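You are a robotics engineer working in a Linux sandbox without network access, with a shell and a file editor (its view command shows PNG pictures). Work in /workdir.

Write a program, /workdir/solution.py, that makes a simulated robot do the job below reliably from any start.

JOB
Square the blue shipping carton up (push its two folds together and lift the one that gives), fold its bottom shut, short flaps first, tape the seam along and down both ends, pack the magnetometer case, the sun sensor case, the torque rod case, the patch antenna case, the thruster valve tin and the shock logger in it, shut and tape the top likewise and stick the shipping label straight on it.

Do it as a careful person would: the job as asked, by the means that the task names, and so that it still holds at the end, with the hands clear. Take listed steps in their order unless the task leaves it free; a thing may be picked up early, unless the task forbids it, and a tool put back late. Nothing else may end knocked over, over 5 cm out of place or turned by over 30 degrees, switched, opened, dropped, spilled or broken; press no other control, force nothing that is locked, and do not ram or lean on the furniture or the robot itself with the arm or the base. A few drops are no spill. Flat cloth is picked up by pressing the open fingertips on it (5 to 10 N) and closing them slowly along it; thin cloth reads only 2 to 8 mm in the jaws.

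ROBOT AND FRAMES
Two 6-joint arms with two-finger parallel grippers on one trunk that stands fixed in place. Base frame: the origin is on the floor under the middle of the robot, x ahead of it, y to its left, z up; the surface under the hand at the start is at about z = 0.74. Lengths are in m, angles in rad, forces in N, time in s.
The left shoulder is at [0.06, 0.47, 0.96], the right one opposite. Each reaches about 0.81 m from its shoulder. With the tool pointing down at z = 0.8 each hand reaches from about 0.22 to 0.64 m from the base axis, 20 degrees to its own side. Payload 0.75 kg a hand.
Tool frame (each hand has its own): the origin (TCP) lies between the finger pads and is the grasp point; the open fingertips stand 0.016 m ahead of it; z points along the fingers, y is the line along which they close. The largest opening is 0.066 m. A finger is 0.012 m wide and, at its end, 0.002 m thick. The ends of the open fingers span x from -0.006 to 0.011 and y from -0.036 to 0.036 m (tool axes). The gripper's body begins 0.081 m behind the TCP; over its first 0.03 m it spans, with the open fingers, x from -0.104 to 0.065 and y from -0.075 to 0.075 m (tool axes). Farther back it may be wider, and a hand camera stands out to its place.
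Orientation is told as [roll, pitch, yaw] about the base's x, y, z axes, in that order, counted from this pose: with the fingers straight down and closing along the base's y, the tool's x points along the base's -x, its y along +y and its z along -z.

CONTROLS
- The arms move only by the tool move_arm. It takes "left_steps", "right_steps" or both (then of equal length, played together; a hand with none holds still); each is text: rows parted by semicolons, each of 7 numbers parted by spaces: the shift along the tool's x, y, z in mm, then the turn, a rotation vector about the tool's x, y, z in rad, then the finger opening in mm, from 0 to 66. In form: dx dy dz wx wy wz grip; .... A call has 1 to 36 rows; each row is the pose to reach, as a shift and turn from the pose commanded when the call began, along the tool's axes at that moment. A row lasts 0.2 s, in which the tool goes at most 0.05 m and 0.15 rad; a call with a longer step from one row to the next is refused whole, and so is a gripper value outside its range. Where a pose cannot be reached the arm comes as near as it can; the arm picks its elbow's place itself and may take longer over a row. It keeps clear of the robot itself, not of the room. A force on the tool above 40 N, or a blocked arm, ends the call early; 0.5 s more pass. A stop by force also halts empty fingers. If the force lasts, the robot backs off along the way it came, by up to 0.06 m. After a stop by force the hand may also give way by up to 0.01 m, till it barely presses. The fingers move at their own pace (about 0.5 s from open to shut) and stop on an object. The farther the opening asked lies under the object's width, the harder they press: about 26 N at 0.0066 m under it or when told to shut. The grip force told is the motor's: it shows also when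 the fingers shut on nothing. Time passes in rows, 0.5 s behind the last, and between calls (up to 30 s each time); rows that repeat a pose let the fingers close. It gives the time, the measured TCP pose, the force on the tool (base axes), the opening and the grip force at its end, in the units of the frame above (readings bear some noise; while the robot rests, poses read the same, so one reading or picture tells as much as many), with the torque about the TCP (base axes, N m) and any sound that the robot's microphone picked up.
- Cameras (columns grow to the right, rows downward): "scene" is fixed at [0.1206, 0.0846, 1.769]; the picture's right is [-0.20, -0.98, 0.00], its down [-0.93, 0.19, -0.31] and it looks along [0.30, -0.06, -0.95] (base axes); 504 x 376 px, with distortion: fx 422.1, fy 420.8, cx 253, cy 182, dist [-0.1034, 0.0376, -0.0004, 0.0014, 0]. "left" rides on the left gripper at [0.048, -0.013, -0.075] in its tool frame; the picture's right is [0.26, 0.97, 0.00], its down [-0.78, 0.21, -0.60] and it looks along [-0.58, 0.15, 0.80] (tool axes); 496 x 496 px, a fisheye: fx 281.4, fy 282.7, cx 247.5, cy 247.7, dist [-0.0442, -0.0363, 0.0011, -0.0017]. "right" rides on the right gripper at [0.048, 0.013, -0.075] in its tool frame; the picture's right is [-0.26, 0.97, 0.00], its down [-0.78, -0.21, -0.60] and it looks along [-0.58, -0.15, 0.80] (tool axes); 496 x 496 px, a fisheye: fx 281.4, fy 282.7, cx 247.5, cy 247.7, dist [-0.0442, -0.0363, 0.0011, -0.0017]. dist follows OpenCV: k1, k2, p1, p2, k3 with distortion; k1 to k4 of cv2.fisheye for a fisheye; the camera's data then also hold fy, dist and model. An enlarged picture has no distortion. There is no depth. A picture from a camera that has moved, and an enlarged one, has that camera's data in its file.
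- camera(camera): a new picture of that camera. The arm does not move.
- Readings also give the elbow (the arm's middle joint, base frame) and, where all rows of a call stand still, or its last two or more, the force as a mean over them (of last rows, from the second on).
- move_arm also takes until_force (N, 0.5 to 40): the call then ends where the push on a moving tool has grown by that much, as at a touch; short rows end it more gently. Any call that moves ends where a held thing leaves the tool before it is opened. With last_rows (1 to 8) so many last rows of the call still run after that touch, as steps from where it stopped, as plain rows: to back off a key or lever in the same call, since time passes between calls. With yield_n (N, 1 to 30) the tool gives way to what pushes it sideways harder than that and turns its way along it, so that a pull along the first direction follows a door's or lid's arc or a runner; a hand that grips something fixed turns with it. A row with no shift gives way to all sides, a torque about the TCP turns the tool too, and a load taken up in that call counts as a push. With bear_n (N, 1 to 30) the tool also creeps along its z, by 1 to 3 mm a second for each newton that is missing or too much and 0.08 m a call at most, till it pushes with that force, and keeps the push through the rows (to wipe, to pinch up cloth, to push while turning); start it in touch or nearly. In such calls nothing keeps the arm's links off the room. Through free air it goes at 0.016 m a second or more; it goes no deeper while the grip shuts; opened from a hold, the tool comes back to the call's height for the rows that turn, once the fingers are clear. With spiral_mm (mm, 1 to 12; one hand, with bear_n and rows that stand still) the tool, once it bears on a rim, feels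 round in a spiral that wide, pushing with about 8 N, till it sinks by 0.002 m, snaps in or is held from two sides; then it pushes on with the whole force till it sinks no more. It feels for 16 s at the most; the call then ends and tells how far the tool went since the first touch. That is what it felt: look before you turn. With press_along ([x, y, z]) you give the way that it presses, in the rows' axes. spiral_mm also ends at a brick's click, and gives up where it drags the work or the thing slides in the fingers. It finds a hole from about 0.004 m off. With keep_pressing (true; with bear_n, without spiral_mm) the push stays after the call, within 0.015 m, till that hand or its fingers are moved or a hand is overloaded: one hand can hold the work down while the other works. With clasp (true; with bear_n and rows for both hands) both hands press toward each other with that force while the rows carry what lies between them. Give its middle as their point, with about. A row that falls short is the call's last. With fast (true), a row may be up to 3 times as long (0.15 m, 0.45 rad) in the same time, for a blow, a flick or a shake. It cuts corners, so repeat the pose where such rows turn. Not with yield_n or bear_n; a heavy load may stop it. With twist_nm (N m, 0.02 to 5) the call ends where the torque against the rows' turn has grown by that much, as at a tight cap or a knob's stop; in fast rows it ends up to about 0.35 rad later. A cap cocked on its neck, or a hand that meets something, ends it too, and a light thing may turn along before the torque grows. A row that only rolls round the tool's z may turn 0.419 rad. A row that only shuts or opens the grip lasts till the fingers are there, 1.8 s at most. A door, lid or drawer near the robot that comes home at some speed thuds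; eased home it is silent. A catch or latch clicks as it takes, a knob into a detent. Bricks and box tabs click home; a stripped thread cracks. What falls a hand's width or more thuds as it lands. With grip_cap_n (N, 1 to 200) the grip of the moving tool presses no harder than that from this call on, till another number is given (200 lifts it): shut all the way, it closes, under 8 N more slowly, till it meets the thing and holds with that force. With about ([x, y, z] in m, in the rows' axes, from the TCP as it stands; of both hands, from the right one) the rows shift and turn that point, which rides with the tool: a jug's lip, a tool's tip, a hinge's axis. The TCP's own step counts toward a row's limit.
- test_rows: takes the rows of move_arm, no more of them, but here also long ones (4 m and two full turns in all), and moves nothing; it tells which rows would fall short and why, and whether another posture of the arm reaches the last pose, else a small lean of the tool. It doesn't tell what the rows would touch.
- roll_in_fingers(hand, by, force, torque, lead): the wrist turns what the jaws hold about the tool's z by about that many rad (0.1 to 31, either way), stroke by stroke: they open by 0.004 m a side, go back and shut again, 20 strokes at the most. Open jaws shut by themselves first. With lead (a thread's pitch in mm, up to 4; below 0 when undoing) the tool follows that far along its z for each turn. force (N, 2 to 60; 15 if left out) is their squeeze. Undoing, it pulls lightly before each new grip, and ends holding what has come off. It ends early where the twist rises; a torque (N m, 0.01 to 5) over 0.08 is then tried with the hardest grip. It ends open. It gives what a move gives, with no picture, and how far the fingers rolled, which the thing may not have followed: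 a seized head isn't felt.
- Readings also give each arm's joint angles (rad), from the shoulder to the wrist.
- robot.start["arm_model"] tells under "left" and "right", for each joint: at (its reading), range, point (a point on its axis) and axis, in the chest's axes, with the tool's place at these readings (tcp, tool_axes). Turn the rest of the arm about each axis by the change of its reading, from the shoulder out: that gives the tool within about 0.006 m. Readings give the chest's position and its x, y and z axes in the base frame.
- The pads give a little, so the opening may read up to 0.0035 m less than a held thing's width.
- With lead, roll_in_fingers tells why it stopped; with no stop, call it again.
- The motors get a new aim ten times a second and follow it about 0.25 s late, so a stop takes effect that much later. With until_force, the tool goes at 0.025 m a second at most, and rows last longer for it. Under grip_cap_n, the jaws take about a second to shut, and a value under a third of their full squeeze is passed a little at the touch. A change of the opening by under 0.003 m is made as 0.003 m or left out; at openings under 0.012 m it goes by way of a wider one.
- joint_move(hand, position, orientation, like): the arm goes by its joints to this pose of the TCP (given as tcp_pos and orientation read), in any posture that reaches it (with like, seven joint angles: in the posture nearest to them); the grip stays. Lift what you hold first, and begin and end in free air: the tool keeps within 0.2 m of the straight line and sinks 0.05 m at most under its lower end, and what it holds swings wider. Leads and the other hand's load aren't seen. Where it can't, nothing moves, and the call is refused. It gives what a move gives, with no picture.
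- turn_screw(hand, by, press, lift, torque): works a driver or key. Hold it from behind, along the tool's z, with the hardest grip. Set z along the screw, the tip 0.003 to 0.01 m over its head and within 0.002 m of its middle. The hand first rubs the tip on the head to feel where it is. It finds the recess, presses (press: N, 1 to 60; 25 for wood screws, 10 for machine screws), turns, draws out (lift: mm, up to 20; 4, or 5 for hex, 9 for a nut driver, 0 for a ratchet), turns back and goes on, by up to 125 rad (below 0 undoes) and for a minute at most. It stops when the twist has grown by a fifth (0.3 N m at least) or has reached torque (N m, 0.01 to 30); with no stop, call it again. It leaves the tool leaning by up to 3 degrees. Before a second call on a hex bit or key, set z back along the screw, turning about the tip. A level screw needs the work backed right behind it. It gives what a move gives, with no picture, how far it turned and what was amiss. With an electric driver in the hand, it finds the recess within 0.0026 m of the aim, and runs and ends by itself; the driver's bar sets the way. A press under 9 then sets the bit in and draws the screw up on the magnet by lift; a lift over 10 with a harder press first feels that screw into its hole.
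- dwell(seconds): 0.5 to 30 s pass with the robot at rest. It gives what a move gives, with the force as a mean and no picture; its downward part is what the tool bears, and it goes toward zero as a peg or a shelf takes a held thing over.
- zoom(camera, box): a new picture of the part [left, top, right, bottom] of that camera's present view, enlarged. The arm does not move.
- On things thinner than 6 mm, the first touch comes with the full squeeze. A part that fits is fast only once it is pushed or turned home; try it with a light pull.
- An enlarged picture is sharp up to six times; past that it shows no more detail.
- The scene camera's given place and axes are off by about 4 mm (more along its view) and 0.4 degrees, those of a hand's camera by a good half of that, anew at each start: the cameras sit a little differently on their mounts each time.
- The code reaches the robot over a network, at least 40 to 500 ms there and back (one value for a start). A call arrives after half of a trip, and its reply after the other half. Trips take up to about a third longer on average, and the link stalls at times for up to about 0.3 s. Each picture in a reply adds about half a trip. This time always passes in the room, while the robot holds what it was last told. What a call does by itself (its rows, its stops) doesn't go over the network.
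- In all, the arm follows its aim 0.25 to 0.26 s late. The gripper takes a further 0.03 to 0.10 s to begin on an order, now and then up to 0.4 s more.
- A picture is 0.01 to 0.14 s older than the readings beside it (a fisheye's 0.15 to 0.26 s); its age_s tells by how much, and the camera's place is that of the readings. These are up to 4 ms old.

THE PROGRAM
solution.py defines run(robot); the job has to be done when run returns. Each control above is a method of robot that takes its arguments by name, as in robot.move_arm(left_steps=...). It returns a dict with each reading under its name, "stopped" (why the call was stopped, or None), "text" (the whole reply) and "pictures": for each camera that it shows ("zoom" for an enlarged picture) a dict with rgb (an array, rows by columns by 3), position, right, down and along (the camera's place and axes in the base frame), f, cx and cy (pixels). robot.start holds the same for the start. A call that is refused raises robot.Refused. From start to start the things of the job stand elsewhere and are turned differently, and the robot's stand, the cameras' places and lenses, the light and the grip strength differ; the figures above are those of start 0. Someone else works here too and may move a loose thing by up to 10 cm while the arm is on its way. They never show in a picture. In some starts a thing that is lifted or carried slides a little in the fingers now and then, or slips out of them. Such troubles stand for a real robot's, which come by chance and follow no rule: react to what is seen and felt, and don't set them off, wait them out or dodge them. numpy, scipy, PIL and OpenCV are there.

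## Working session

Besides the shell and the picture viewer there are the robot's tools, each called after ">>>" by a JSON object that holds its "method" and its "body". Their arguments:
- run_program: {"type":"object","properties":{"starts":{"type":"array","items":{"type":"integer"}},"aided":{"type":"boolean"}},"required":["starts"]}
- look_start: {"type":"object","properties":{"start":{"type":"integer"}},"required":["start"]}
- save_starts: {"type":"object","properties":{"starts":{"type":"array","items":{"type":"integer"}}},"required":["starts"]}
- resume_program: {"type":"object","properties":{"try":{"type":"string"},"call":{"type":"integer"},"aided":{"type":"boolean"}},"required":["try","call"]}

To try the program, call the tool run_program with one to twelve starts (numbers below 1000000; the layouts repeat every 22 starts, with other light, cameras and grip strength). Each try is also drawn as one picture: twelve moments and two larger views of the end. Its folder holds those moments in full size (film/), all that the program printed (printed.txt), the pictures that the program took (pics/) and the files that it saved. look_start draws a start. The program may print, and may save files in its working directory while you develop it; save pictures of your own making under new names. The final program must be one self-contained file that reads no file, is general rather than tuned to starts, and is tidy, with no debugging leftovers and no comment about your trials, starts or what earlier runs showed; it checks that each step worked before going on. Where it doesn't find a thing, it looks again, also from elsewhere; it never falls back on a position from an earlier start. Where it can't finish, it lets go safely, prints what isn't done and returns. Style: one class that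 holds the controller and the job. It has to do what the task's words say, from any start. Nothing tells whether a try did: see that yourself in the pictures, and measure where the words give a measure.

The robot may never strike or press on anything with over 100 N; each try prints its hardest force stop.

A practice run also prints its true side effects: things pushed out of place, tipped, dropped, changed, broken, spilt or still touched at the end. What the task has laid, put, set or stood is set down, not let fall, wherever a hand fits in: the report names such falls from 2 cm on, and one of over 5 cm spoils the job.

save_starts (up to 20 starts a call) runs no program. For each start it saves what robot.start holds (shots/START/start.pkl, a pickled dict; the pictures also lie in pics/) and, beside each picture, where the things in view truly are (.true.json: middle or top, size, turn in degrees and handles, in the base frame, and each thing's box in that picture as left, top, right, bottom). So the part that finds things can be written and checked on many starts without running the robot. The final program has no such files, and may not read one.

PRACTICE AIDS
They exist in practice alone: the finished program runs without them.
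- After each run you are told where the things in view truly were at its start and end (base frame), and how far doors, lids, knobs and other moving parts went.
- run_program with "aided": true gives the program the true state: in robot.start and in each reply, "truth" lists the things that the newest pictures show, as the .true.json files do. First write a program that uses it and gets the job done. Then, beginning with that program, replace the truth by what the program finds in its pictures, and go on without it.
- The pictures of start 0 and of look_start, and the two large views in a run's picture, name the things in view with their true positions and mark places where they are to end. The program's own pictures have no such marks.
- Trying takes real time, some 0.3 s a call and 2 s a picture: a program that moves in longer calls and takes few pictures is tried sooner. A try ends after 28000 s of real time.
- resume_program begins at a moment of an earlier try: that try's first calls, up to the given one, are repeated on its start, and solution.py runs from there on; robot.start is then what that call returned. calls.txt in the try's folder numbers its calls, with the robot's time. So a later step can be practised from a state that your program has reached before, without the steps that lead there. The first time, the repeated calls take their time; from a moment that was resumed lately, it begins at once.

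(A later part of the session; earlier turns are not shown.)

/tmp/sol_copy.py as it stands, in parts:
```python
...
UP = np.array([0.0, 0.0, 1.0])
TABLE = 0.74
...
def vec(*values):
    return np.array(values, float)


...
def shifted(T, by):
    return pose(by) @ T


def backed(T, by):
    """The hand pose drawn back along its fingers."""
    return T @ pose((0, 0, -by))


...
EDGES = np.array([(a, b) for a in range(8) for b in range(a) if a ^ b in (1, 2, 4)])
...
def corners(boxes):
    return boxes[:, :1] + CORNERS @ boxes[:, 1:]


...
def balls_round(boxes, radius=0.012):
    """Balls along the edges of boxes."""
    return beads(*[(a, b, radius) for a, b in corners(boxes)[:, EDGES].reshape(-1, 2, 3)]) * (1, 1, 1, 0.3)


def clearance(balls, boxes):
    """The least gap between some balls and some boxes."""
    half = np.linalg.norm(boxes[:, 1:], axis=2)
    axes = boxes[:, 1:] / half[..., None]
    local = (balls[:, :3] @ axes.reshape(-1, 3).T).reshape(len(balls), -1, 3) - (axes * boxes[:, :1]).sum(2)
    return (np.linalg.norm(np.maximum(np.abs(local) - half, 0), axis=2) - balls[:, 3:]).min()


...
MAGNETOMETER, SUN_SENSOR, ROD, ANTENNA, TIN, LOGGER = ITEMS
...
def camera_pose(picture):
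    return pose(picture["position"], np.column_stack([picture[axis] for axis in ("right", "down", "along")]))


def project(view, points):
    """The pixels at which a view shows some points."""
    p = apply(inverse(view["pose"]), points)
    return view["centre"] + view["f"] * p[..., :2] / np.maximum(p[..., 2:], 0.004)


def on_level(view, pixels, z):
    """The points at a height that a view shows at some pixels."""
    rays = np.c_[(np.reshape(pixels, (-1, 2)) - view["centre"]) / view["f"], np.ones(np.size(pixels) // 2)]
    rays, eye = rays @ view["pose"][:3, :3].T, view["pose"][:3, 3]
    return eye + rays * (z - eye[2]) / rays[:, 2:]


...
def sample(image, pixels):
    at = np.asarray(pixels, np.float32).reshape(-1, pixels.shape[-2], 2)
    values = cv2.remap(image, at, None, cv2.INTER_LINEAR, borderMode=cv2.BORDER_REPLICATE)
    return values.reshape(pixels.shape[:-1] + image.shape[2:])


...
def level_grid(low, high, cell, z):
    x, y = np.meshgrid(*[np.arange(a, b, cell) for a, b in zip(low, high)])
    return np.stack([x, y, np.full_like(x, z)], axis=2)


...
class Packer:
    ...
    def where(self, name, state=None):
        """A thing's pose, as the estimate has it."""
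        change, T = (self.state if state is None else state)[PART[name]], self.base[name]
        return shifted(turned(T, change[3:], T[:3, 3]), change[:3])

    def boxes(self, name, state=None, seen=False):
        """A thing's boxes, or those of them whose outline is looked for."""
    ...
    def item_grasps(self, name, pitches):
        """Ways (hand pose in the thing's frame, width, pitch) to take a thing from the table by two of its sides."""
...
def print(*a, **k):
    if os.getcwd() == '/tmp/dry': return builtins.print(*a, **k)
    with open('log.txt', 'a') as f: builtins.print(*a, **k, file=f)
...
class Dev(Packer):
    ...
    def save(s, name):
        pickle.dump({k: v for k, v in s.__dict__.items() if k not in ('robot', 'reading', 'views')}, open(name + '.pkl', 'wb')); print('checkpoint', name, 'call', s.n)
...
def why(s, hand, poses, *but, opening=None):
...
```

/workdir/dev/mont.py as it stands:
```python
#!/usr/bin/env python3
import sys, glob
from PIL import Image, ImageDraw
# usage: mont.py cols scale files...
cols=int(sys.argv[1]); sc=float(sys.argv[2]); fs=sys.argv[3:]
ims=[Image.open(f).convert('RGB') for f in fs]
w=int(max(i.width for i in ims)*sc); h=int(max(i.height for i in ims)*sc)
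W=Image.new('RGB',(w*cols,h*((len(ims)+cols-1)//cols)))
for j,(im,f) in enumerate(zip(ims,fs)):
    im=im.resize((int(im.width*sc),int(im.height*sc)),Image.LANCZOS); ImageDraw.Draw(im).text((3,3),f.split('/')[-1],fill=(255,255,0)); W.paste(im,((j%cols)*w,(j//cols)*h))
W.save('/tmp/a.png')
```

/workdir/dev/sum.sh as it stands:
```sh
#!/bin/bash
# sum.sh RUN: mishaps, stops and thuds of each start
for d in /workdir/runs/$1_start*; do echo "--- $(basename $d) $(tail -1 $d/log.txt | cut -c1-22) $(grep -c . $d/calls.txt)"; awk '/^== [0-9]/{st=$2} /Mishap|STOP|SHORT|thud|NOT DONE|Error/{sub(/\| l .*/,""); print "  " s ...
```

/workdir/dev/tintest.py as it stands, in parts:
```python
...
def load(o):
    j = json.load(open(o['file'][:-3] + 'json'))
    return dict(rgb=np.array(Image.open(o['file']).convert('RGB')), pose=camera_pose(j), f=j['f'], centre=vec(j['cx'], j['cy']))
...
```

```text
truly, at the end (base frame, m): blue shipping carton middle [0.395, -0.022, 0.792], turned -30.0 degrees; magnetometer case middle [0.429, -0.101, 0.761], turned 147.0 degrees; blue shipping carton inside top [0.351, -0.097, 0.748], turned -30.0 degrees; sun sensor case middle [0.364, -0.058, 0.758], turned 149.0 degrees; torque rod case middle [0.385, -0.156, 0.761], turned -28.0 degrees; patch antenna case middle [0.301, -0.021, 0.758], turned -115.0 degrees; thruster valve tin middle [0.319, -0.121, 0.761], turned -38.0 degrees; shock logger middle [0.264, -0.083, 0.757], turned 152.0 degrees; shipping label middle [0.326, -0.13, 0.845], turned 60.0 degrees
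truly, parts that move: blue shipping carton back bottom flap turns from 90 (shut) to 0 (open) degrees: 0 at the start, -0.6 to 90.3 on the way, 90 at the end; blue shipping carton front bottom flap turns from 90 (shut) to 0 (open) degrees: 0 at the start, 0 to 90.3 on the way, 90 at the end; blue shipping carton back wall turns from 90 (shut) to 0 (open) degrees: 178 at the start, 45 to 178 on the way, 89 at the end; blue shipping carton left bottom flap turns from 90 (shut) to 0 (open) degrees: 0 at the start, 0 to 149.1 on the way, 89.7 at the end; blue shipping carton left wall turns from 90 (shut) to 0 (open) degrees: 2 at the start, 2 to 92.1 on the way, 91 at the end; blue shipping carton back top flap turns from 90 (shut) to 0 (open) degrees: 0 at the start, -3.6 to 90.3 on the way, 90 at the end; blue shipping carton front top flap turns from 90 (shut) to 0 (open) degrees: 0 at the start, -0.3 to 90.3 on the way, 90.2 at the end; blue shipping carton left top flap turns from 90 (shut) to 0 (open) degrees: 0 at the start, 0 to 143.6 on the way, 89.9 at the end

start 92: the program ran to its end; ended at 861 s after 487 calls; force stops 0; side effects: none; picture: runs/112_start92/film.png
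truly, at the start (base frame, m): blue shipping carton middle [0.355, 0.014, 0.742], turned -77.0 degrees; magnetometer case middle [0.452, 0.347, 0.754], turned 130.0 degrees; blue shipping carton inside top [0.311, 0.004, 0.828], turned -77.0 degrees; sun sensor case middle [0.295, 0.361, 0.753], turned -83.0 degrees; torque rod case middle [0.651, 0.192, 0.754], turned -94.0 degrees; patch antenna case middle [0.435, 0.251, 0.751], turned -99.0 degrees; thruster valve tin middle [0.584, 0.302, 0.756], turned -6.0 degrees; shock logger middle [0.366, 0.467, 0.75], turned 113.0 degrees; shipping label middle [0.728, -0.359, 0.815], turned -74.0 degrees; blue shipping carton left wall middle [0.347, 0.048, 0.749], turned to 2.0 degrees (shut 90.0, open 0.0); blue shipping carton left bottom flap middle [0.259, 0.028, 0.749], turned to 0.0 degrees (shut 90.0, open 0.0); blue shipping carton front bottom flap middle [0.263, -0.007, 0.742], turned to 0.0 degrees (shut 90.0, open 0.0); blue shipping carton left top flap middle [0.435, 0.068, 0.749], turned to 0.0 degrees (shut 90.0, open 0.0); blue shipping carton front top flap middle [0.446, 0.035, 0.742], turned to 0.0 degrees (shut 90.0, open 0.0); blue shipping carton back wall middle [0.393, -0.152, 0.752], turned to 178.0 degrees (shut 90.0, open 0.0); blue shipping carton back bottom flap middle [0.301, -0.173, 0.752], turned to 0.0 degrees (shut 90.0, open 0.0)
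truly, at the end (base frame, m): blue shipping carton middle [0.295, -0.198, 0.876], turned -12.0 degrees; magnetometer case middle [0.452, 0.347, 0.754], turned 130.0 degrees; sun sensor case middle [0.295, 0.361, 0.753], turned -83.0 degrees; torque rod case middle [0.563, 0.2, 0.754], turned -104.0 degrees; patch antenna case middle [0.435, 0.251, 0.751], turned -99.0 degrees; thruster valve tin middle [0.584, 0.302, 0.756], turned -6.0 degrees; shock logger middle [0.366, 0.467, 0.75], turned 113.0 degrees; shipping label middle [0.728, -0.359, 0.815], turned -74.0 degrees
truly, parts that move: blue shipping carton left wall turns from 90 (shut) to 0 (open) degrees: 2 at the start, 2 to 92.1 on the way, 90 at the end; blue shipping carton left bottom flap turns from 90 (shut) to 0 (open) degrees: 0 at the start, 0 to 148.2 on the way, 89.9 at the end; blue shipping carton front bottom flap turns from 90 (shut) to 0 (open) degrees: 0 at the start, -0.4 to 90.3 on the way, 53.4 at the end; blue shipping carton left top flap turns from 90 (shut) to 0 (open) degrees: 0 at the start, 0 to 0 on the way, -0 at the end; blue shipping carton front top flap turns from 90 (shut) to 0 (open) degrees: 0 at the start, 0 to 2.2 on the way, 2.2 at the end; blue shipping carton back wall turns from 90 (shut) to 0 (open) degrees: 178 at the start, 45 to 178 on the way, 90 at the end; blue shipping carton back bottom flap turns from 90 (shut) to 0 (open) degrees: 0 at the start, -0.2 to 90.3 on the way, 53.4 at the end; blue shipping carton back top flap turns from 90 (shut) to 0 (open) degrees: 0 at the start, -3.8 to 0.4 on the way, -3.8 at the end
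NOT DONE shut and tape its bottom
```

```bash
cd /workdir; dev/sum.sh 112 | cut -c1-420; grep -h LIKE runs/112_*/log.txt | awk '{print $3,$(NF-1),$NF}' | sort | uniq -c
```

```text
--- 112_start79 [662] t=1846 end | l [ 662
  10: SHORT 408 ["right hand out of reach, approached as far as the arm can: row 25 (row 25: the arm can't take that pose from this posture; short by 0.023 m and 0.07 rad)"]
--- 112_start80 [591] t=1411 end | l [ 591
  15: [534] t=1272 STOP stopped in row 10 (right hand): the held thing left the tool; the commanded pose is now the measured 
  15: Mishap: the tape gun slipped out of the right hand.
--- 112_start81 [557] t=1551 end | l [ 557
--- 112_start82 [449] t=1003 end | l [ 449
  13: Mishap: the shock logger isn't between the fingers.
  13: Mishap: there is no room to take the shock logger.
  13: Mishap: there is no room to take the shock logger.
  13: Mishap: there is no room to take the shock logger.
  13: NOT DONE pack the shock logger
--- 112_start83 [620] t=1513 end | l [ 620
  14: [490] t=1175 STOP stopped in row 15 (right hand): the held thing left the tool; the commanded pose is now the measured 
  14: Mishap: the tape gun slipped out of the right hand.
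--- 112_start84 [563] t=1417 end | l [ 563
--- 112_start85 [559] t=1417 end | l [ 559
  8: Mishap: the fingers don't get round the magnetometer case.
--- 112_start88 [570] t=1391 end | l [ 570
  3: [72] t=119 STOP stopped in row 11 (right hand): the force on the tool passed its limit at 40 N (the readings are fro 
--- 112_start89 [595] t=1518 end | l [ 595
  8: [299] t=807 STOP stopped in row 12 (left hand): the held thing left the tool; the commanded pose is now the measured  
  8: Mishap: the magnetometer case slipped out of the left hand.
  9: SHORT 336 ["left hand out of reach, approached as far as the arm can: row 7 (row 7: the arm can't take that pose from this posture; short by 0.01 m and 0.035 rad)"]
--- 112_start90 [540] t=1429 end | l [ 540
--- 112_start92 [487] t=861 end | l [0 487
  5:       <167 thud>
  5: [167] t=402 STOP stopped in row 22 (right hand): the held thing left the tool; the commanded pose is now the measured 
  5: Mishap: the tape gun slipped out of the right hand.
  5: Mishap: the tape gun is nowhere to be seen.
  5: Mishap: the tape gun is nowhere to be seen.
  5: Mishap: the tape gun is nowhere to be seen.
  5: NOT DONE shut and tape its bottom
--- 112_start97 [600] t=1603 end | l [ 600
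  9: [335] t=921 STOP stopped in row 9 (left hand): the held thing left the tool; the commanded pose is now the measured o 
  9: Mishap: the sun sensor case slipped out of the left hand.
     64 carton left 0.00
      3 carton left 0.01
      1 carton left 0.09
      1 carton left 0.16
      1 carton left 0.19
      1 carton left 0.26
      3 carton right 0.00
      1 carton right 0.13
      1 carton right 0.32
      9 shipping scene 0.00
      1 shipping scene 0.01
```

```bash
cd /workdir; awk '/^== 2 /,/^== 3 /' runs/112_start82/log.txt | cut -c1-200; awk '/^== 7 /,/^== 8 /' runs/112_start82/log.txt | grep -v "mv |" | cut -c1-160 | head -20;  awk '/^== 13 /,0' runs/112_start82/log.txt | cut -c1-200
```

```text
== 2 make room
  [44] fit magnetometer scene 0.40 [0.435 0.31  0.754] 80.2  
  [45] fit magnetometer scene 0.99 [0.435 0.309 0.754] 80.3  
  [44] fit sun scene 0.95 [0.38  0.134 0.753] 91.9  
  [44] fit torque scene 0.26 [0.483 0.122 0.754] 67.5  
  [46] fit torque scene 0.98 [0.483 0.121 0.754] 67.7  
  [44] fit patch scene 0.42 [ 0.615 -0.073  0.751] 43.2  
  [47] fit patch scene 0.99 [ 0.615 -0.074  0.751] 43.4  
  [44] fit thruster scene 0.31 [0.297 0.201 0.756] 0.0  
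  [48] fit thruster scene 1.00 [0.298 0.205 0.756] 0.0  
  [44] fit shock scene 0.84 [0.638 0.108 0.75 ] 108.8  
  [44] fit tape scene 0.77 [ 0.425 -0.59   0.769] 6.6  
   why ['T', 0.045, 0] left {'room': (0.54), 'reach': (0.133), 'bend': (0.87), 'gap': ((-0.037), 'carton', 1)} || {'room': 9, 'reach': 9, 'bend': 9, 'gap': (9, ''), 'lost': 0}
   why ['T', 0.045, 0] left {'room': (0.35), 'reach': (0.169), 'bend': (0.69), 'gap': ((-0.037), 'carton', 1)} || {'room': (0.14), 'reach': (0.169), 'bend': (0.69), 'gap': ((-0.037), 'carton', 1)}
   why ['T', 0.045, 0] left {'room': (0.46), 'reach': (0.091), 'bend': (1.11), 'gap': ((-0.037), 'carton', 1)} || {'room': (0.06), 'reach': (0.091), 'bend': (1.11), 'gap': ((-0.037), 'carton', 1)}
   why ['T', 0.045, -12] left {'room': (0.44), 'reach': (0.086), 'bend': (1.13), 'gap': ((-0.037), 'carton', 1)} || {'room': (0.04), 'reach': (0.086), 'bend': (1.13), 'gap': ((-0.037), 'carton', 1)}
   why ['T', 0.045, -12] left {'room': (0.26), 'reach': (0.119), 'bend': (0.98), 'gap': ((-0.037), 'carton', 1)} || {'room': (0.22), 'reach': (0.119), 'bend': (0.98), 'gap': ((-0.037), 'carton', 1)}
   why ['T', 0.045, -12] left {'room': (0.36), 'reach': (0.048), 'bend': (1.34), 'gap': ((-0.037), 'carton', 1)} || {'room': 9, 'reach': 9, 'bend': 9, 'gap': (9, ''), 'lost': 0}
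  easiest take the magnetometer case ['T', 0.05, 0] {'l': (0.98, [-0.4, 0.4, 1.8, 0.0, 1.0, -1.8])}
  easiest take the sun sensor case ['T', 0.045, 0] {'l': (0.98, [-0.8, 0.5, 1.6, 0.0, 1.1, -2.4])}
  [51] fit sun left 1.00 [0.382 0.134 0.753] 92.4  [-0.9  0.5  0.2  2.2 -1.4 -3.7]
[52] t=78 mv | l [0.382 0.136 0.76 ] e[0 2 2] F[ 1 -1  3] g62.9 | r [ 0.149 -0.611  1.042] e[-1  0 -1] F[2 0 0] g66.0
[53] t=79 mv | l [0.381 0.137 0.746] e[-1  3  0] F[-1  1  1] g62.9 | r [ 0.149 -0.611  1.042] e[-1  0 -1] F[ 2 -1  1] g66.0
[55] t=82 mv | l [0.384 0.134 0.805] e[ 2  0 -1] F[ 0  0 -4] g43.9/33 | r [ 0.149 -0.611  1.042] e[-1  0 -1] F[ 0 -1  0] g66.0
  easiest set down the sun sensor case [[0.541, 0.25, 0.753], 4.242] {'l': (1.0, [-0.4, 0.8, 1.2, 0.0, 1.2, -0.0])}
[57] t=88 mv | l [0.54  0.252 0.765] e[-1  2  0] F[-1  1  1] g43.9/33 | r [ 0.149 -0.61   1.042] e[-2  1 -1] F[1 0 0] g66.0
[58] t=90 mv | l [0.54  0.252 0.759] e[-1  2  1] F[ 0 -1  1] g43.9/33 | r [ 0.149 -0.61   1.042] e[-2  1 -1] F[ 1 -1  1] g66.0
[59] t=91 mv | l [0.541 0.252 0.751] e[0 2 0] F[ 1 -1  1] g43.9/33 | r [ 0.149 -0.61   1.042] e[-2  1 -1] F[ 1 -1  0] g66.0
[60] t=92 mv | l [0.54  0.252 0.746] e[-1  2  1] F[-4  1  4] g43.9/33 | r [ 0.149 -0.61   1.042] e[-2  1 -1] F[ 1 -1 -1] g66.0
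[62] t=94 mv | l [0.541 0.253 0.764] e[ 0  3 -1] F[ 1 -1 -3] g57.1 | r [ 0.149 -0.61   1.042] e[-2  1 -1] F[ 1 -1  0] g66.0
  LIKE 64 carton left 0.00
[65] t=97 mv | l [0.543 0.252 0.816] e[2 2 1] F[-1  0 -3] g57.1 | r [ 0.149 -0.61   1.042] e[-2  1 -1] F[1 0 0] g66.0
  [67] fit sun scene 1.00 [0.538 0.25  0.753] -25.2  
  easiest take the torque rod case ['T', 0.028, 0] {'l': (0.96, [-0.7, 0.8, 1.0, 0.0, 1.3, -1.9])}
  [70] fit torque left 0.98 [0.484 0.121 0.754] 67.6  [-0.9  0.4  0.2  2.2 -1.2 -3.7]
[71] t=112 mv | l [0.484 0.122 0.759] e[0 0 1] F[ 2 -1  2] g46.1 | r [ 0.148 -0.61   1.042] e[-2  1 -1] F[1 0 0] g66.0
[72] t=114 mv | l [0.484 0.121 0.747] e[1 0 1] F[2 0 1] g46.1 | r [ 0.148 -0.61   1.042] e[-2  1 -1] F[0 0 0] g66.0
[74] t=117 mv | l [0.484 0.123 0.803] e[ 1  2 -3] F[ 1  0 -4] g27.1/33 | r [ 0.148 -0.61   1.042] e[-2  1 -1] F[ 0 -1  0] g66.0
  easiest set down the torque rod case [[0.566, 0.375, 0.754], 4.918] {'l': (1.0, [-0.2, 0.7, 1.3, 0.0, 1.2, 0.0])}
[76] t=122 mv | l [0.566 0.375 0.764] e[ 0  0 -1] F[1 0 1] g27.1/33 | r [ 0.148 -0.61   1.042] e[-2  1  0] F[ 1  0 -1] g66.0
[77] t=123 mv | l [0.566 0.375 0.757] e[ 0  0 -1] F[2 0 1] g27.1/33 | r [ 0.148 -0.61   1.042] e[-2  1  0] F[ 0 -1  0] g66.0
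[78] t=125 mv | l [0.566 0.376 0.75 ] e[ 0  1 -1] F[2 0 1] g27.1/33 | r [ 0.148 -0.61   1.042] e[-2  1  0] F[ 1 -1  0] g66.0
[79] t=126 mv | l [0.566 0.376 0.746] e[0 1 1] F[0 0 7] g27.1/34 | r [ 0.148 -0.61   1.042] e[-2  1  0] F[0 0 0] g66.0
[81] t=128 mv | l [0.567 0.376 0.765] e[1 1 0] F[ 2  0 -3] g40.3 | r [ 0.148 -0.61   1.043] e[-2  1  0] F[ 0 -1  0] g66.0
  LIKE 83 carton left 0.00
[84] t=131 mv | l [0.566 0.377 0.815] e[0 2 0] F[ 0  1 -3] g40.3 | r [ 0.148 -0.61   1.043] e[-2  1  0] F[ 0 -1  1] g66.0
  [86] fit torque scene 0.99 [0.566 0.373 0.754] -10.3  
 truth ([0.419, -0.099, 0.742], -82.0, 0) lbf=0 fbf=0 lw=2 bbf=0 bw=178 ltf=0 ftf=0 btf=0
checkpoint s2 call 86
== 3 square the carton up
== 7 turn the carton over
  [265] fit magnetometer scene 0.38 [0.436 0.311 0.754] 79.7  
  [266] fit magnetometer scene 0.99 [0.436 0.31  0.754] 80.2  
  [265] fit sun scene 0.78 [0.537 0.251 0.753] -25.5  
  [265] fit torque scene 0.57 [0.566 0.373 0.754] -11.1  
  [265] fit patch scene 0.39 [ 0.616 -0.073  0.751] 43.2  
  [267] fit patch scene 1.00 [ 0.617 -0.074  0.751] 43.3  
  [265] fit thruster scene 0.59 [0.301 0.206 0.756] 0.0  
  [265] fit shock scene 0.85 [0.639 0.108 0.75 ] 108.3  
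  [265] fit tape scene 0.79 [ 0.417 -0.592  0.769] 6.8  
  [268] fit magnetometer scene 0.38 [0.435 0.311 0.754] 79.8  
  [269] fit magnetometer scene 0.99 [0.436 0.31  0.754] 80.1  
  [268] fit sun scene 0.76 [0.537 0.252 0.753] -25.5  
  [268] fit torque scene 0.56 [0.566 0.373 0.754] -11.3  
  [268] fit patch scene 0.39 [ 0.616 -0.073  0.751] 43.2  
  [270] fit patch scene 1.00 [ 0.616 -0.074  0.751] 43.3  
  [268] fit thruster scene 0.44 [0.3   0.206 0.756] 0.0  
  [271] fit thruster scene 1.00 [0.299 0.205 0.756] 0.0  
  [268] fit shock scene 0.85 [0.639 0.108 0.75 ] 108.4  
  [268] fit tape scene 0.75 [ 0.418 -0.592  0.769] 6.8  
== 13 pack the shock logger
  [432] fit shock scene 1.00 [0.641 0.108 0.75 ] 108.9  
  easiest take the shock logger ['T', 0.036, -45] {'l': (0.56, [-0.4, 0.8, 1.4, -1.1, 0.5, 1.8])}
  [435] fit shock left 0.97 [0.641 0.113 0.75 ] 109.1  [-0.9  0.2  0.2  1.9 -1.3 -3.2]
[436] t=989 mv | l [0.638 0.119 0.769] e[ 2 -1  3] F[-7  3  2] g54.2 | r [ 0.149 -0.61   1.042] e[-2  1 -1] F[ 0 -1  0] g63.8
[437] t=991 mv | l [0.642 0.111 0.761] e[ 2 -2  4] F[-8  3  2] g54.2 | r [ 0.149 -0.61   1.042] e[-2  1 -1] F[0 0 0] g63.8
Mishap: the shock logger isn't between the fingers.
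[440] t=997 mv | l [0.637 0.117 0.829] e[0 1 0] F[ 8 -5 -3] g14.9 | r [ 0.149 -0.61   1.042] e[-2  1 -1] F[0 0 0] g63.8
  [442] fit shock scene 0.24 [0.642 0.106 0.75 ] 110.0  
  [444] fit shock scene 1.00 [0.669 0.116 0.75 ] 109.5  
  [445] fit carton scene 0.86 [0.356 0.039 0.792] 90.2 [89.  2.  1.  3.  0.] 
Mishap: there is no room to take the shock logger.
  [446] fit shock scene 1.00 [0.669 0.116 0.75 ] 109.4  
  [447] fit carton scene 0.87 [0.355 0.039 0.792] 90.3 [89.  2.  1.  3.  0.] 
Mishap: there is no room to take the shock logger.
  [448] fit shock scene 1.00 [0.669 0.116 0.75 ] 109.4  
  [449] fit carton scene 0.88 [0.354 0.039 0.792] 90.6 [89.  2.  2.  3.  0.] 
Mishap: there is no room to take the shock logger.
 truth ([0.439, 0.037, 0.792], -89.0, 90) lbf=90 fbf=90 lw=92 bbf=90 bw=88 ltf=0 ftf=0 btf=1 rw=92 rbf=90 rtf=-0
checkpoint s13 call 449
NOT DONE pack the shock logger
 truth ([0.439, 0.037, 0.792], -89.0, 90) lbf=90 fbf=90 lw=92 bbf=90 bw=88 ltf=0 ftf=0 btf=1 rw=92 rbf=90 rtf=-0
[449] t=1003 end | l [0.15  0.611 1.043] e[0 0 0] F[3 2 3] g14.9 | r [ 0.149 -0.61   1.042] e[-2  1 -1] F[ 0 -1  1] g63.8
```

```bash
cd /workdir; grep -n "^43[3-9]\|^44[01]" runs/112_start82/calls.txt | cut -c1-200; ls runs/112_start82/ | tail -30 | tr '\n' ' '; python3 dev/mont.py 3 1.0 runs/112_start82/f0432_shock.png runs/112_start82/f0435_shock.png runs/112_start82/f0442_shock.png runs/112_start82/f0444_shock.png runs/112_start82/film/11*.png runs/112_start92/film/11*.png;  awk '/^== 5 /,0' runs/112_start92/log.txt | grep -v "   why" | cut -c1-210 | head -60
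```

```text
433:433 984.4 s move_arm
434:434 985.5 s dwell
435:435 985.6 s zoom
436:436 989.1 s move_arm
437:437 991.1 s move_arm
438:438 992.5 s move_arm
439:439 994.8 s move_arm
440:440 997.1 s move_arm
441:441 1003.0 s move_arm
f0448_shock.png f0449_carton.png film film.png k0064_carton.png k0083_carton.png k0350_carton.png k0369_carton.png k0388_carton.png k0408_carton.png k0430_carton.png log.txt p06.png pics printed.txt s0.pkl s1.pkl s10.pkl s11.pkl s12.pkl s13.pkl s2.pkl s3.pkl s4.pkl s5.pkl s6.pkl s7.pkl s8.pkl s9.pkl solution.py == 5 shut and tape its bottom
  [107] fit carton scene 0.95 [ 0.354 -0.001  0.876] 89.9 [90.  0.  0.  0. -0.] 
  easiest fold the short flaps 0 {'l': (0.99, [-0.5, 0.0, 2.1, -0.9, 0.9, 0.0])}
  easiest fold the short flaps 0 {'r': (0.99, [0.5, 0.0, 2.1, 0.9, 0.9, -0.1])}
  [111] fit carton left 1.02 [ 0.355 -0.001  0.876] 89.2 [90.  0.  0.  1. -0.] [-0.   0.1 -0.1  0.7  0.2  1.2]
  [113] fit carton right 0.97 [ 0.359 -0.001  0.876] 89.9 [90.  0.  0.  1. -0.] [ 0.5 -0.3  0.4 -1.5 -1.3 -4.5]
[114] t=261 mv | l [0.358 0.115 0.864] e[ 1 -4  4] F[ 2 -3  6] g60.8 | r [ 0.358 -0.118  0.864] e[1 3 4] F[1 2 5] g60.8
[116] t=279 mv | l [0.358 0.098 0.914] e[ 0  0 -3] F[ 0  1 -5] g60.2 | r [ 0.359 -0.103  0.918] e[ 1 -3  1] F[-1 -2 -4] g59.5
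[117] t=281 mv | l [0.358 0.112 1.004] e[0 2 0] F[ 1  0 -3] g59.5 | r [ 0.36  -0.114  1.008] e[1 0 0] F[ 0 -1 -3] g58.9
  [120] fit carton scene 0.97 [ 0.359 -0.006  0.876] 90.3 [88.  1. 85. -1. 85.] 
  [121] fit magnetometer scene 0.00 [0.454 0.342 0.754] 129.5  
  [122] fit magnetometer scene 0.64 [0.455 0.343 0.754] 128.8  
  [121] fit sun scene 0.94 [0.298 0.357 0.753] 95.4  
  [121] fit torque scene 0.00 [0.564 0.194 0.754] 75.2  
  [123] fit torque scene 0.00 [0.564 0.194 0.754] 75.2  
  [121] fit patch scene 0.00 [0.437 0.246 0.751] 80.9  
  [124] fit patch scene 0.00 [0.437 0.246 0.751] 80.9  
  [121] fit thruster scene 0.00 [0.586 0.296 0.756] 0.0  
  [125] fit thruster scene 1.00 [0.585 0.296 0.756] 0.0  
  [121] fit shock scene 0.86 [0.368 0.464 0.75 ] 111.7  
  [121] fit tape scene 0.75 [ 0.474 -0.373  0.769] -8.4  
  easiest hold the carton T {'l': (0.98, [-0.5, 0.3, 1.4, -0.7, 1.1, 1.2])}
  easiest hold the carton T {'r': (0.99, [1.0, 0.1, 1.6, 0.2, 1.2, -0.7])}
  [129] fit carton left 0.65 [ 0.357 -0.007  0.876] 90.9 [88.  1. 85. -1. 85.] [ 0.   0.1 -0.1  0.3  0.2  1.1]
  [131] fit carton right 0.98 [ 0.357 -0.005  0.876] 90.8 [88.  1. 86. -1. 95.] [ 0.5 -0.5  0.5 -1.2 -0.8 -4.2]
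[132] t=310 mv | l [0.443 0.081 0.986] e[ 0 -1  3] F[1 0 2] g39.7 | r [ 0.271 -0.069  0.985] e[-1  1  0] F[1 1 3] g40.0
[133] t=311 mv | l [0.444 0.076 0.978] e[1 0 1] F[-4  3  0] g39.7 | r [ 0.271 -0.066  0.976] e[ 0  0 -1] F[1 1 2] g40.0
[135] t=317 mv | l [ 0.31  -0.012  0.98 ] e[0 1 0] F[-2  7 -2] g2.6/33 | r [ 0.324 -0.235  0.98 ] e[-1  0  0] F[-5 -3 -2] g2.2/33
[136] t=318 mv | l [ 0.31  -0.013  0.977] e[0 0 0] F[2 0 4] g2.6/33 | r [ 0.324 -0.236  0.977] e[0 0 0] F[ 4  0 10] g2.2/33
[138] t=322 mv | l [0.279 0.01  1.019] e[ 1  1 -4] F[ 3 -6  0] g40.6 | r [ 0.342 -0.248  1.031] e[1 0 0] F[-5 -2 -4] g40.3
  [141] fit carton scene 0.98 [ 0.328 -0.129  0.876] 145.1 [89.  1. 86. -1. 95.] 
  easiest fold the long flaps 25 {'l': (0.99, [-0.8, 0.4, 1.5, -0.7, 0.8, 0.0])}
  easiest fold the long flaps 0 {'r': (0.98, [1.0, -0.6, 2.5, -0.0, 0.6, 1.6])}
  [145] fit carton left 0.95 [ 0.328 -0.13   0.876] 145.2 [89.  1. 86. -1. 95.] [ 0.   0.1 -0.1  0.6  0.4  1.1]
  [147] fit carton right 0.91 [ 0.329 -0.13   0.876] 145.5 [89.  1. 86. -2. 95.] [ 0.6 -0.3  0.1 -1.3 -0.9 -4.2]
[148] t=355 mv | l [ 0.323 -0.086  0.931] e[ 1 -7 17] F[ 0 -2 16] g0.0/23 | r [ 0.285 -0.144  0.929] e[5 4 8] F[ 1  2 11] g0.0/23
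[149] t=358 mv | l [ 0.327 -0.085  0.931] e[ 4 -7 17] F[ 3 -4 14] g0.0/23 | r [ 0.364 -0.198  0.931] e[0 4 7] F[3 6 5] g0.0/24
[150] t=362 mv | l [ 0.289 -0.093  0.933] e[13 -8 43] F[ 4  6 18] g65.3 | r [ 0.364 -0.198  0.931] e[0 3 7] F[2 3 2] g0.0/24
[151] t=363 mv | l [ 0.287 -0.094  0.933] e[12 -9 43] F[ 3  4 19] g65.6 | r [ 0.34  -0.231  1.011] e[-1  1  0] F[ 0  0 -4] g0.0/24
  [153] fit carton scene 0.95 [ 0.328 -0.12   0.876] 149.5 [91. 91. 90. 90. 90.] 
  [154] fit tape scene 0.70 [ 0.474 -0.373  0.769] -8.5  
  easiest reach the tape gun T {'r': (0.64, [0.2, 0.2, 1.9, -0.0, 1.0, -2.8])}
  [157] fit tape right 0.77 [ 0.474 -0.37   0.769] -8.5  [ 0.5 -0.2  0.3 -1.4 -0.9 -4.3]
[158] t=380 mv | l [ 0.287 -0.095  0.933] e[ 11 -10  43] F[ 3  1 21] g65.6 | r [ 0.424 -0.381  0.758] e[-1 -1 -1] F[2 0 2] g40.0
[161] t=388 mv | l [ 0.286 -0.095  0.933] e[ 11 -10  43] F[ 3  2 20] g65.6 | r [ 0.475 -0.388  0.889] e[-2  0 -4] F[-6  0 -4] g21.8/11
[163] t=393 mv | l [ 0.286 -0.095  0.933] e[ 11 -10  43] F[ 4  1 21] g65.6 | r [ 0.514 -0.393  0.915] e[0 0 2] F[-8 -1 -1] g21.8/32
[164] t=395 mv | l [ 0.286 -0.095  0.933] e[ 11 -10  43] F[ 3  1 21] g65.6 | r [ 0.505 -0.393  0.944] e[ 2 -1  1] F[-2  0 -7] g21.8/32
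  [166] fit tape right 0.76 [ 0.537 -0.381  0.911] -9.8  [ 0.4 -0.3  0.4 -1.4 -0.8 -4.3]
      <167 thud>
[167] t=402 STOP stopped in row 22 (right hand): the held thing left the tool; the commanded pose is now the measured | l [ 0.288 -0.096  0.935] e[ 12 -11  45] F[0 3 4] g65.6 | r [ 0.36  -0.449  1.105] e[-181 -
Mishap: the tape gun slipped out of the right hand.
[171] t=407 mv | l [ 0.282 -0.092  1.005] e[ 1  0 -1] F[ 1  1 -3] g65.6 | r [ 0.36  -0.449  1.106] e[0 0 2] F[2 1 1] g40.0
  easiest reach the tape gun T {'r': (0.67, [0.2, 0.2, 1.9, -0.0, 1.0, -2.8])}
  [174] fit carton scene 0.77 [ 0.328 -0.122  0.876] 148.8 [92. 93. 90. 90. 90.] 
  [174] fit carton scene 0.43 [ 0.328 -0.121  0.876] 149.4 [91.  0. 88.  0. 88.] 
  [174] fit carton scene 0.83 [ 0.328 -0.123  0.876] 148.7 [92. 48. 88. 55. 88.] 
  easiest fold the long flaps 25 {'l': (0.99, [-0.8, 0.3, 1.6, -0.7, 0.7, -0.0])}
  easiest fold the long flaps 0 {'r': (0.98, [0.9, -0.6, 2.4, 0.1, 0.6, 1.4])}
  [178] fit carton left 0.97 [ 0.329 -0.123  0.876] 149.2 [92. 51. 88. 54. 88.] [ 0.   0.1 -0.1  0.5  0.4  1.1]
  [180] fit carton right 0.98 [ 0.33  -0.123  0.876] 149.2 [92. 56. 88. 55. 88.] [ 0.6 -0.2  0.2 -1.3 -0.9 -4.2]
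```

View /tmp/a.png

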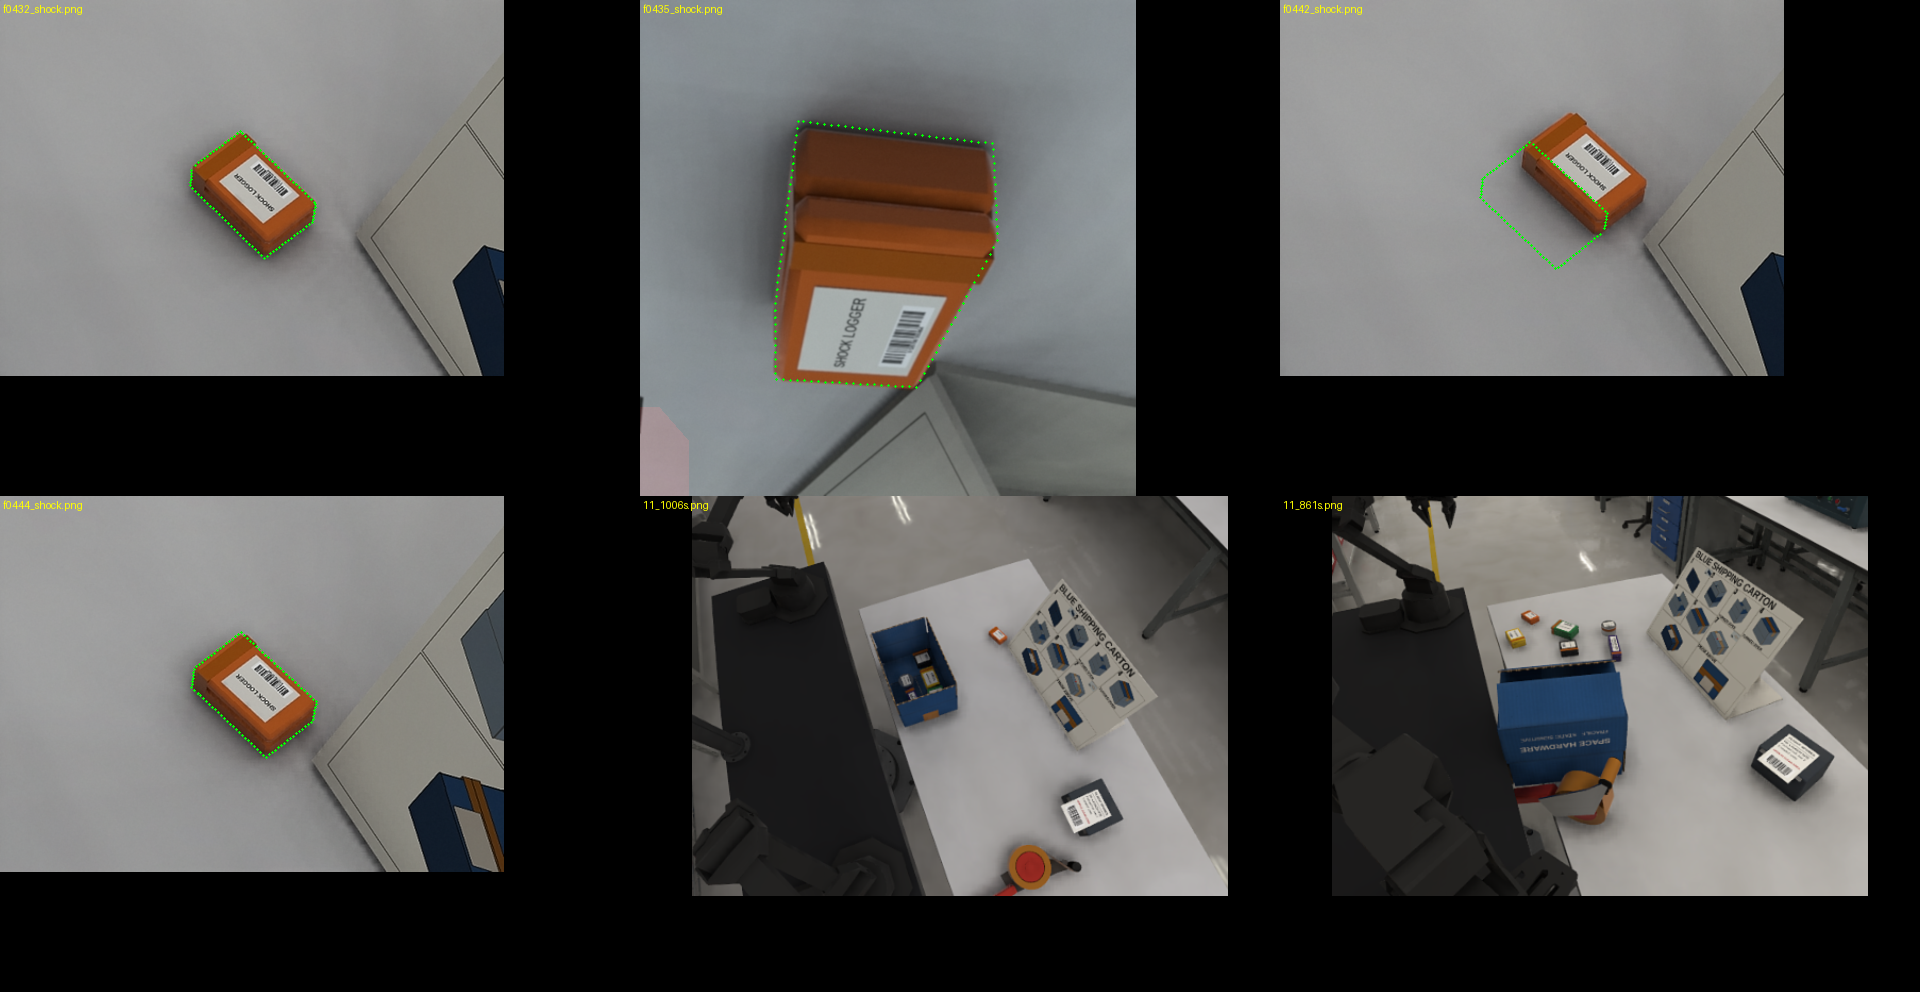

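```bash
cd /workdir/src; cat > /tmp/an82.py <<'E'
import sys,os,pickle
os.environ['DRY']='start16'
exec(open('/tmp/sol_copy.py').read())
os.makedirs('/tmp/dry',exist_ok=True); os.chdir('/tmp/dry')
s=Dev.__new__(Dev); s.__dict__.update(pickle.load(open('/workdir/runs/112_start82/s13.pkl','rb')))
print(s.fixtures['board'], s.where(LOGGER)[:3,3], s.edge)
print('gap item-board', clearance(balls_round(s.boxes(LOGGER)), s.fixtures['board']))
name=LOGGER; T=s.where(name)
for hand in HANDS:
  for pitch in (-45,-36,-24,24):
    for g in list(s.item_grasps(name,[pitch]))[:6]:
        H=T@g[0]; w=why(s,hand,[backed(H,0.085),H,shifted(backed(H,0.03),UP*0.03)],name,'table',opening=g[1]+0.018)
        if w.count('lost')<2 and w: print(hand,pitch,w[:260])
E
python3 /tmp/an82.py; python3 - <<'E'
import pickle,numpy as np
L=pickle.load(open('/workdir/dev/layouts.pkl','rb'))
for k,v in L.items(): print(k,np.round(v['foot'],2),round(v['edge'],3),np.round(v['tape gun'],2),np.round(v['shipping label'],2), np.round(v['carton'],2))
E
```

```text
[[[ 0.813 -0.072  0.911]
  [ 0.047  0.005 -0.017]
  [-0.027  0.259  0.   ]
  [ 0.068  0.007  0.188]]] [0.669 0.116 0.75 ] 0.2460000000000001
gap item-board -0.0036
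left -45 {'room': (0.07), 'reach': (0.031), 'bend': (0.6), 'gap': ((-0.007), 'board', 1)} || {'room': (0.07), 'reach': (0.031), 'bend': (0.6), 'gap': ((-0.007), 'board', 1)}
left -36 {'room': (0.03), 'reach': (0.018), 'bend': (0.67), 'gap': ((-0.007), 'board', 1)} || {'room': (0.03), 'reach': (0.018), 'bend': (0.67), 'gap': ((-0.007), 'board', 1)}
0 [0.66 0.03 0.09] 0.202 [ 0.42 -0.41 26.  ] [  0.66  -0.36 -92.  ] [ 3.9e-01 -2.0e-02 -9.6e+01]
1 [ 0.65 -0.08 -0.03] 0.192 [ 0.44 -0.49 20.  ] [  0.68  -0.47 -72.  ] [ 4.0e-01 -6.0e-02 -8.7e+01]
2 [ 0.65 -0.02  0.  ] 0.244 [ 0.44 -0.34  5.  ] [  0.7   -0.34 -66.  ] [ 4.20e-01  7.00e-02 -1.03e+02]
3 [0.71 0.   0.  ] 0.304 [ 0.5  -0.41  4.  ] [  0.74  -0.4  -90.  ] [ 4.1e-01 -6.0e-02 -9.0e+01]
4 [0.71 0.   0.  ] 0.252 [ 0.48 -0.36 -8.  ] [  0.73  -0.36 -74.  ] [ 3.6e-01  1.0e-02 -7.7e+01]
5 [0.71 0.   0.  ] 0.254 [  0.47  -0.43 -14.  ] [  0.73  -0.32 -91.  ] [ 3.6e-01  2.0e-02 -8.9e+01]
6 [0.69 0.07 0.  ] 0.248 [ 0.46 -0.39 20.  ] [   0.76   -0.32 -128.  ] [ 4.2e-01  6.0e-02 -8.5e+01]
7 [0.71 0.   0.  ] 0.244 [ 0.44 -0.35 26.  ] [   0.67   -0.31 -101.  ] [  0.38   0.07 -55.  ]
8 [0.71 0.02 0.  ] 0.196 [ 0.4  -0.46 22.  ] [   0.68   -0.42 -109.  ] [ 4.0e-01 -4.0e-02 -8.9e+01]
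9 [ 0.71 -0.07  0.  ] 0.246 [ 0.44 -0.47 12.  ] [   0.69   -0.4  -109.  ] [  0.35  -0.08 -73.  ]
10 [0.71 0.   0.  ] 0.25 [ 0.45 -0.49 12.  ] [   0.68   -0.49 -106.  ] [ 3.6e-01 -7.0e-02 -8.4e+01]
11 [0.71 0.   0.  ] 0.182 [ 0.49 -0.34  0.  ] [  0.75  -0.35 -60.  ] [ 3.6e-01  2.0e-02 -9.0e+01]
12 [0.72 0.01 0.  ] 0.25 [ 0.44 -0.37  2.  ] [  0.68  -0.35 -90.  ] [ 4.2e-01  6.0e-02 -9.0e+01]
13 [ 0.71 -0.19  0.  ] 0.258 [ 0.45 -0.58  4.  ] [  0.68  -0.55 -90.  ] [  0.42  -0.14 -90.  ]
14 [0.71 0.   0.  ] 0.248 [ 0.43 -0.31 -4.  ] [  0.73  -0.35 -64.  ] [ 3.5e-01  4.0e-02 -7.5e+01]
15 [ 0.72  0.02 -0.05] 0.246 [ 0.43 -0.39 -2.  ] [  0.67  -0.36 -60.  ] [ 4.0e-01  2.0e-02 -9.2e+01]
16 [ 0.72 -0.12  0.1 ] 0.26 [ 0.44 -0.59  6.  ] [  0.65  -0.51 -89.  ] [  0.42  -0.1  -82.  ]
17 [ 0.68 -0.08 -0.04] 0.258 [ 0.45 -0.49 33.  ] [  0.68  -0.44 -72.  ] [ 5.0e-01 -7.0e-02 -7.8e+01]
18 [ 0.77 -0.03  0.1 ] 0.248 [ 0.5  -0.43 20.  ] [  0.77  -0.4  -67.  ] [ 3.9e-01 -1.0e-02 -9.1e+01]
19 [0.71 0.   0.  ] 0.25 [ 0.44 -0.38  2.  ] [  0.68  -0.35 -90.  ] [ 4.2e-01  6.0e-02 -9.0e+01]
```

```bash
cd /workdir/src; cat > /tmp/board.py <<'E'
import sys,os,pickle,glob,json
os.environ['DRY']='start16'
exec(open('/tmp/sol_copy.py').read())
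os.chdir('/tmp/dry')
ims=[]
for d in sorted(glob.glob('/workdir/runs/112_start*')):
    s=Dev.__new__(Dev); s.__dict__.update(pickle.load(open(d+'/s0.pkl','rb')))
    f=sorted(glob.glob(d+'/pics/*_zoom.png'))[0]; j=json.load(open(f[:-4]+'.json')); rgb=np.array(Image.open(f).convert('RGB'))
    j=j.get('camera',j) if isinstance(j.get('camera'),dict) else j
    v=dict(rgb=rgb,pose=camera_pose(j),f=j['f'],centre=vec(j['cx'],j['cy']))
    g=level_grid((0.55,-0.5),(1.0,0.45),0.002,TABLE); im=sample(rgb,project(v,g)).copy()
    b=s.fixtures['board']; C=corners(b)[0]
    for a,c in C[EDGES]:
        p=on_level(v,project(v,np.array([a,c])),TABLE)[:,:2]; p=(p-(0.55,-0.5))/0.002
        cv2.line(im,tuple(np.round(p[0]).astype(int).tolist()),tuple(np.round(p[1]).astype(int).tolist()),(0,255,0),1)
    ims.append(np.ascontiguousarray(im.transpose(1,0,2)[::-1,::-1])); print(d, rgb.shape)
Image.fromarray(np.vstack([np.hstack(ims[i:i+4]) for i in (0,4,8)])).save('/tmp/a.png')
E
python3 /tmp/board.py | head -2
```

```text
/workdir/runs/112_start79 (376, 504, 3)
/workdir/runs/112_start80 (376, 504, 3)
```

View /tmp/a.png

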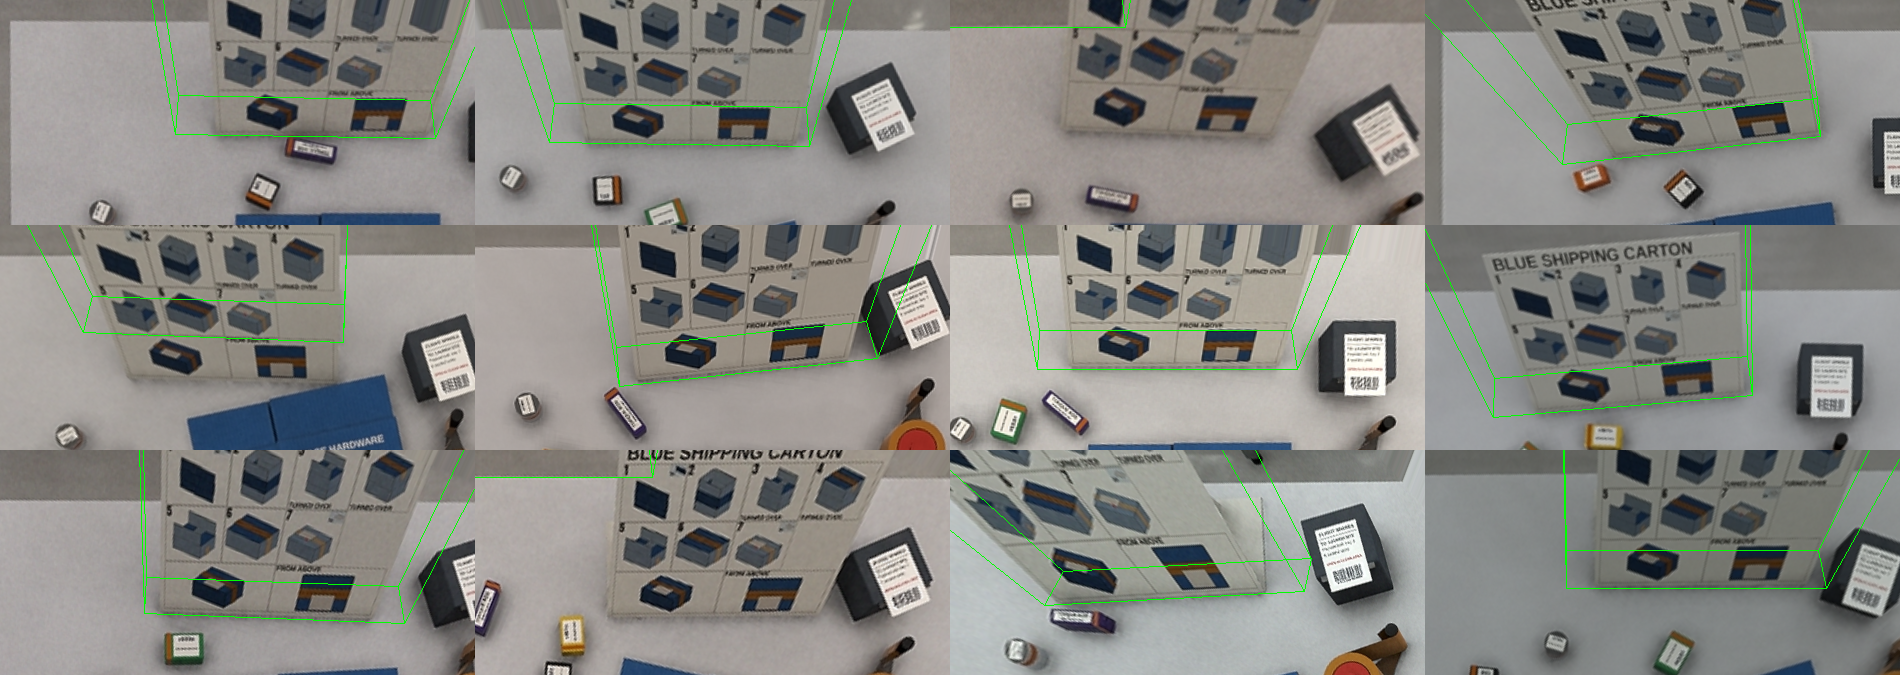

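```bash
cd /workdir/src; cat > /tmp/board2.py <<'E'
import sys,os,pickle,glob,json
os.environ['DRY']='start16'
exec(open('/tmp/sol_copy.py').read())
os.chdir('/tmp/dry')
for f in sorted(glob.glob('/workdir/runs/002_start7/pics/*_zoom.png')):
    j=json.load(open(f[:-4]+'.json')); print(f[-12:], np.round(j['position'],2), np.round(j['along'],2), round(j['f']), Image.open(f).size)
E
python3 /tmp/board2.py; cd /workdir; python3 dev/mont.py 3 1.0 runs/002_start7/sign*.png
```

```text
001_zoom.png [ 0.01 -0.    2.15] [ 0.3   0.04 -0.95] 1365 (504, 376)
002_zoom.png [ 0.01 -0.    2.15] [ 0.3   0.04 -0.95] 2626 (504, 376)
003_zoom.png [ 0.01 -0.    2.15] [ 0.3   0.04 -0.95] 2609 (504, 376)
004_zoom.png [ 0.01 -0.    2.15] [ 0.3   0.04 -0.95] 2664 (504, 376)
005_zoom.png [ 0.01 -0.    2.15] [ 0.3   0.04 -0.95] 2650 (504, 376)
006_zoom.png [ 0.01 -0.    2.15] [ 0.3   0.04 -0.95] 1570 (504, 376)
007_zoom.png [ 0.01 -0.    2.15] [ 0.3   0.04 -0.95] 2647 (504, 376)
008_zoom.png [ 0.01 -0.    2.15] [ 0.3   0.04 -0.95] 1292 (504, 376)
```

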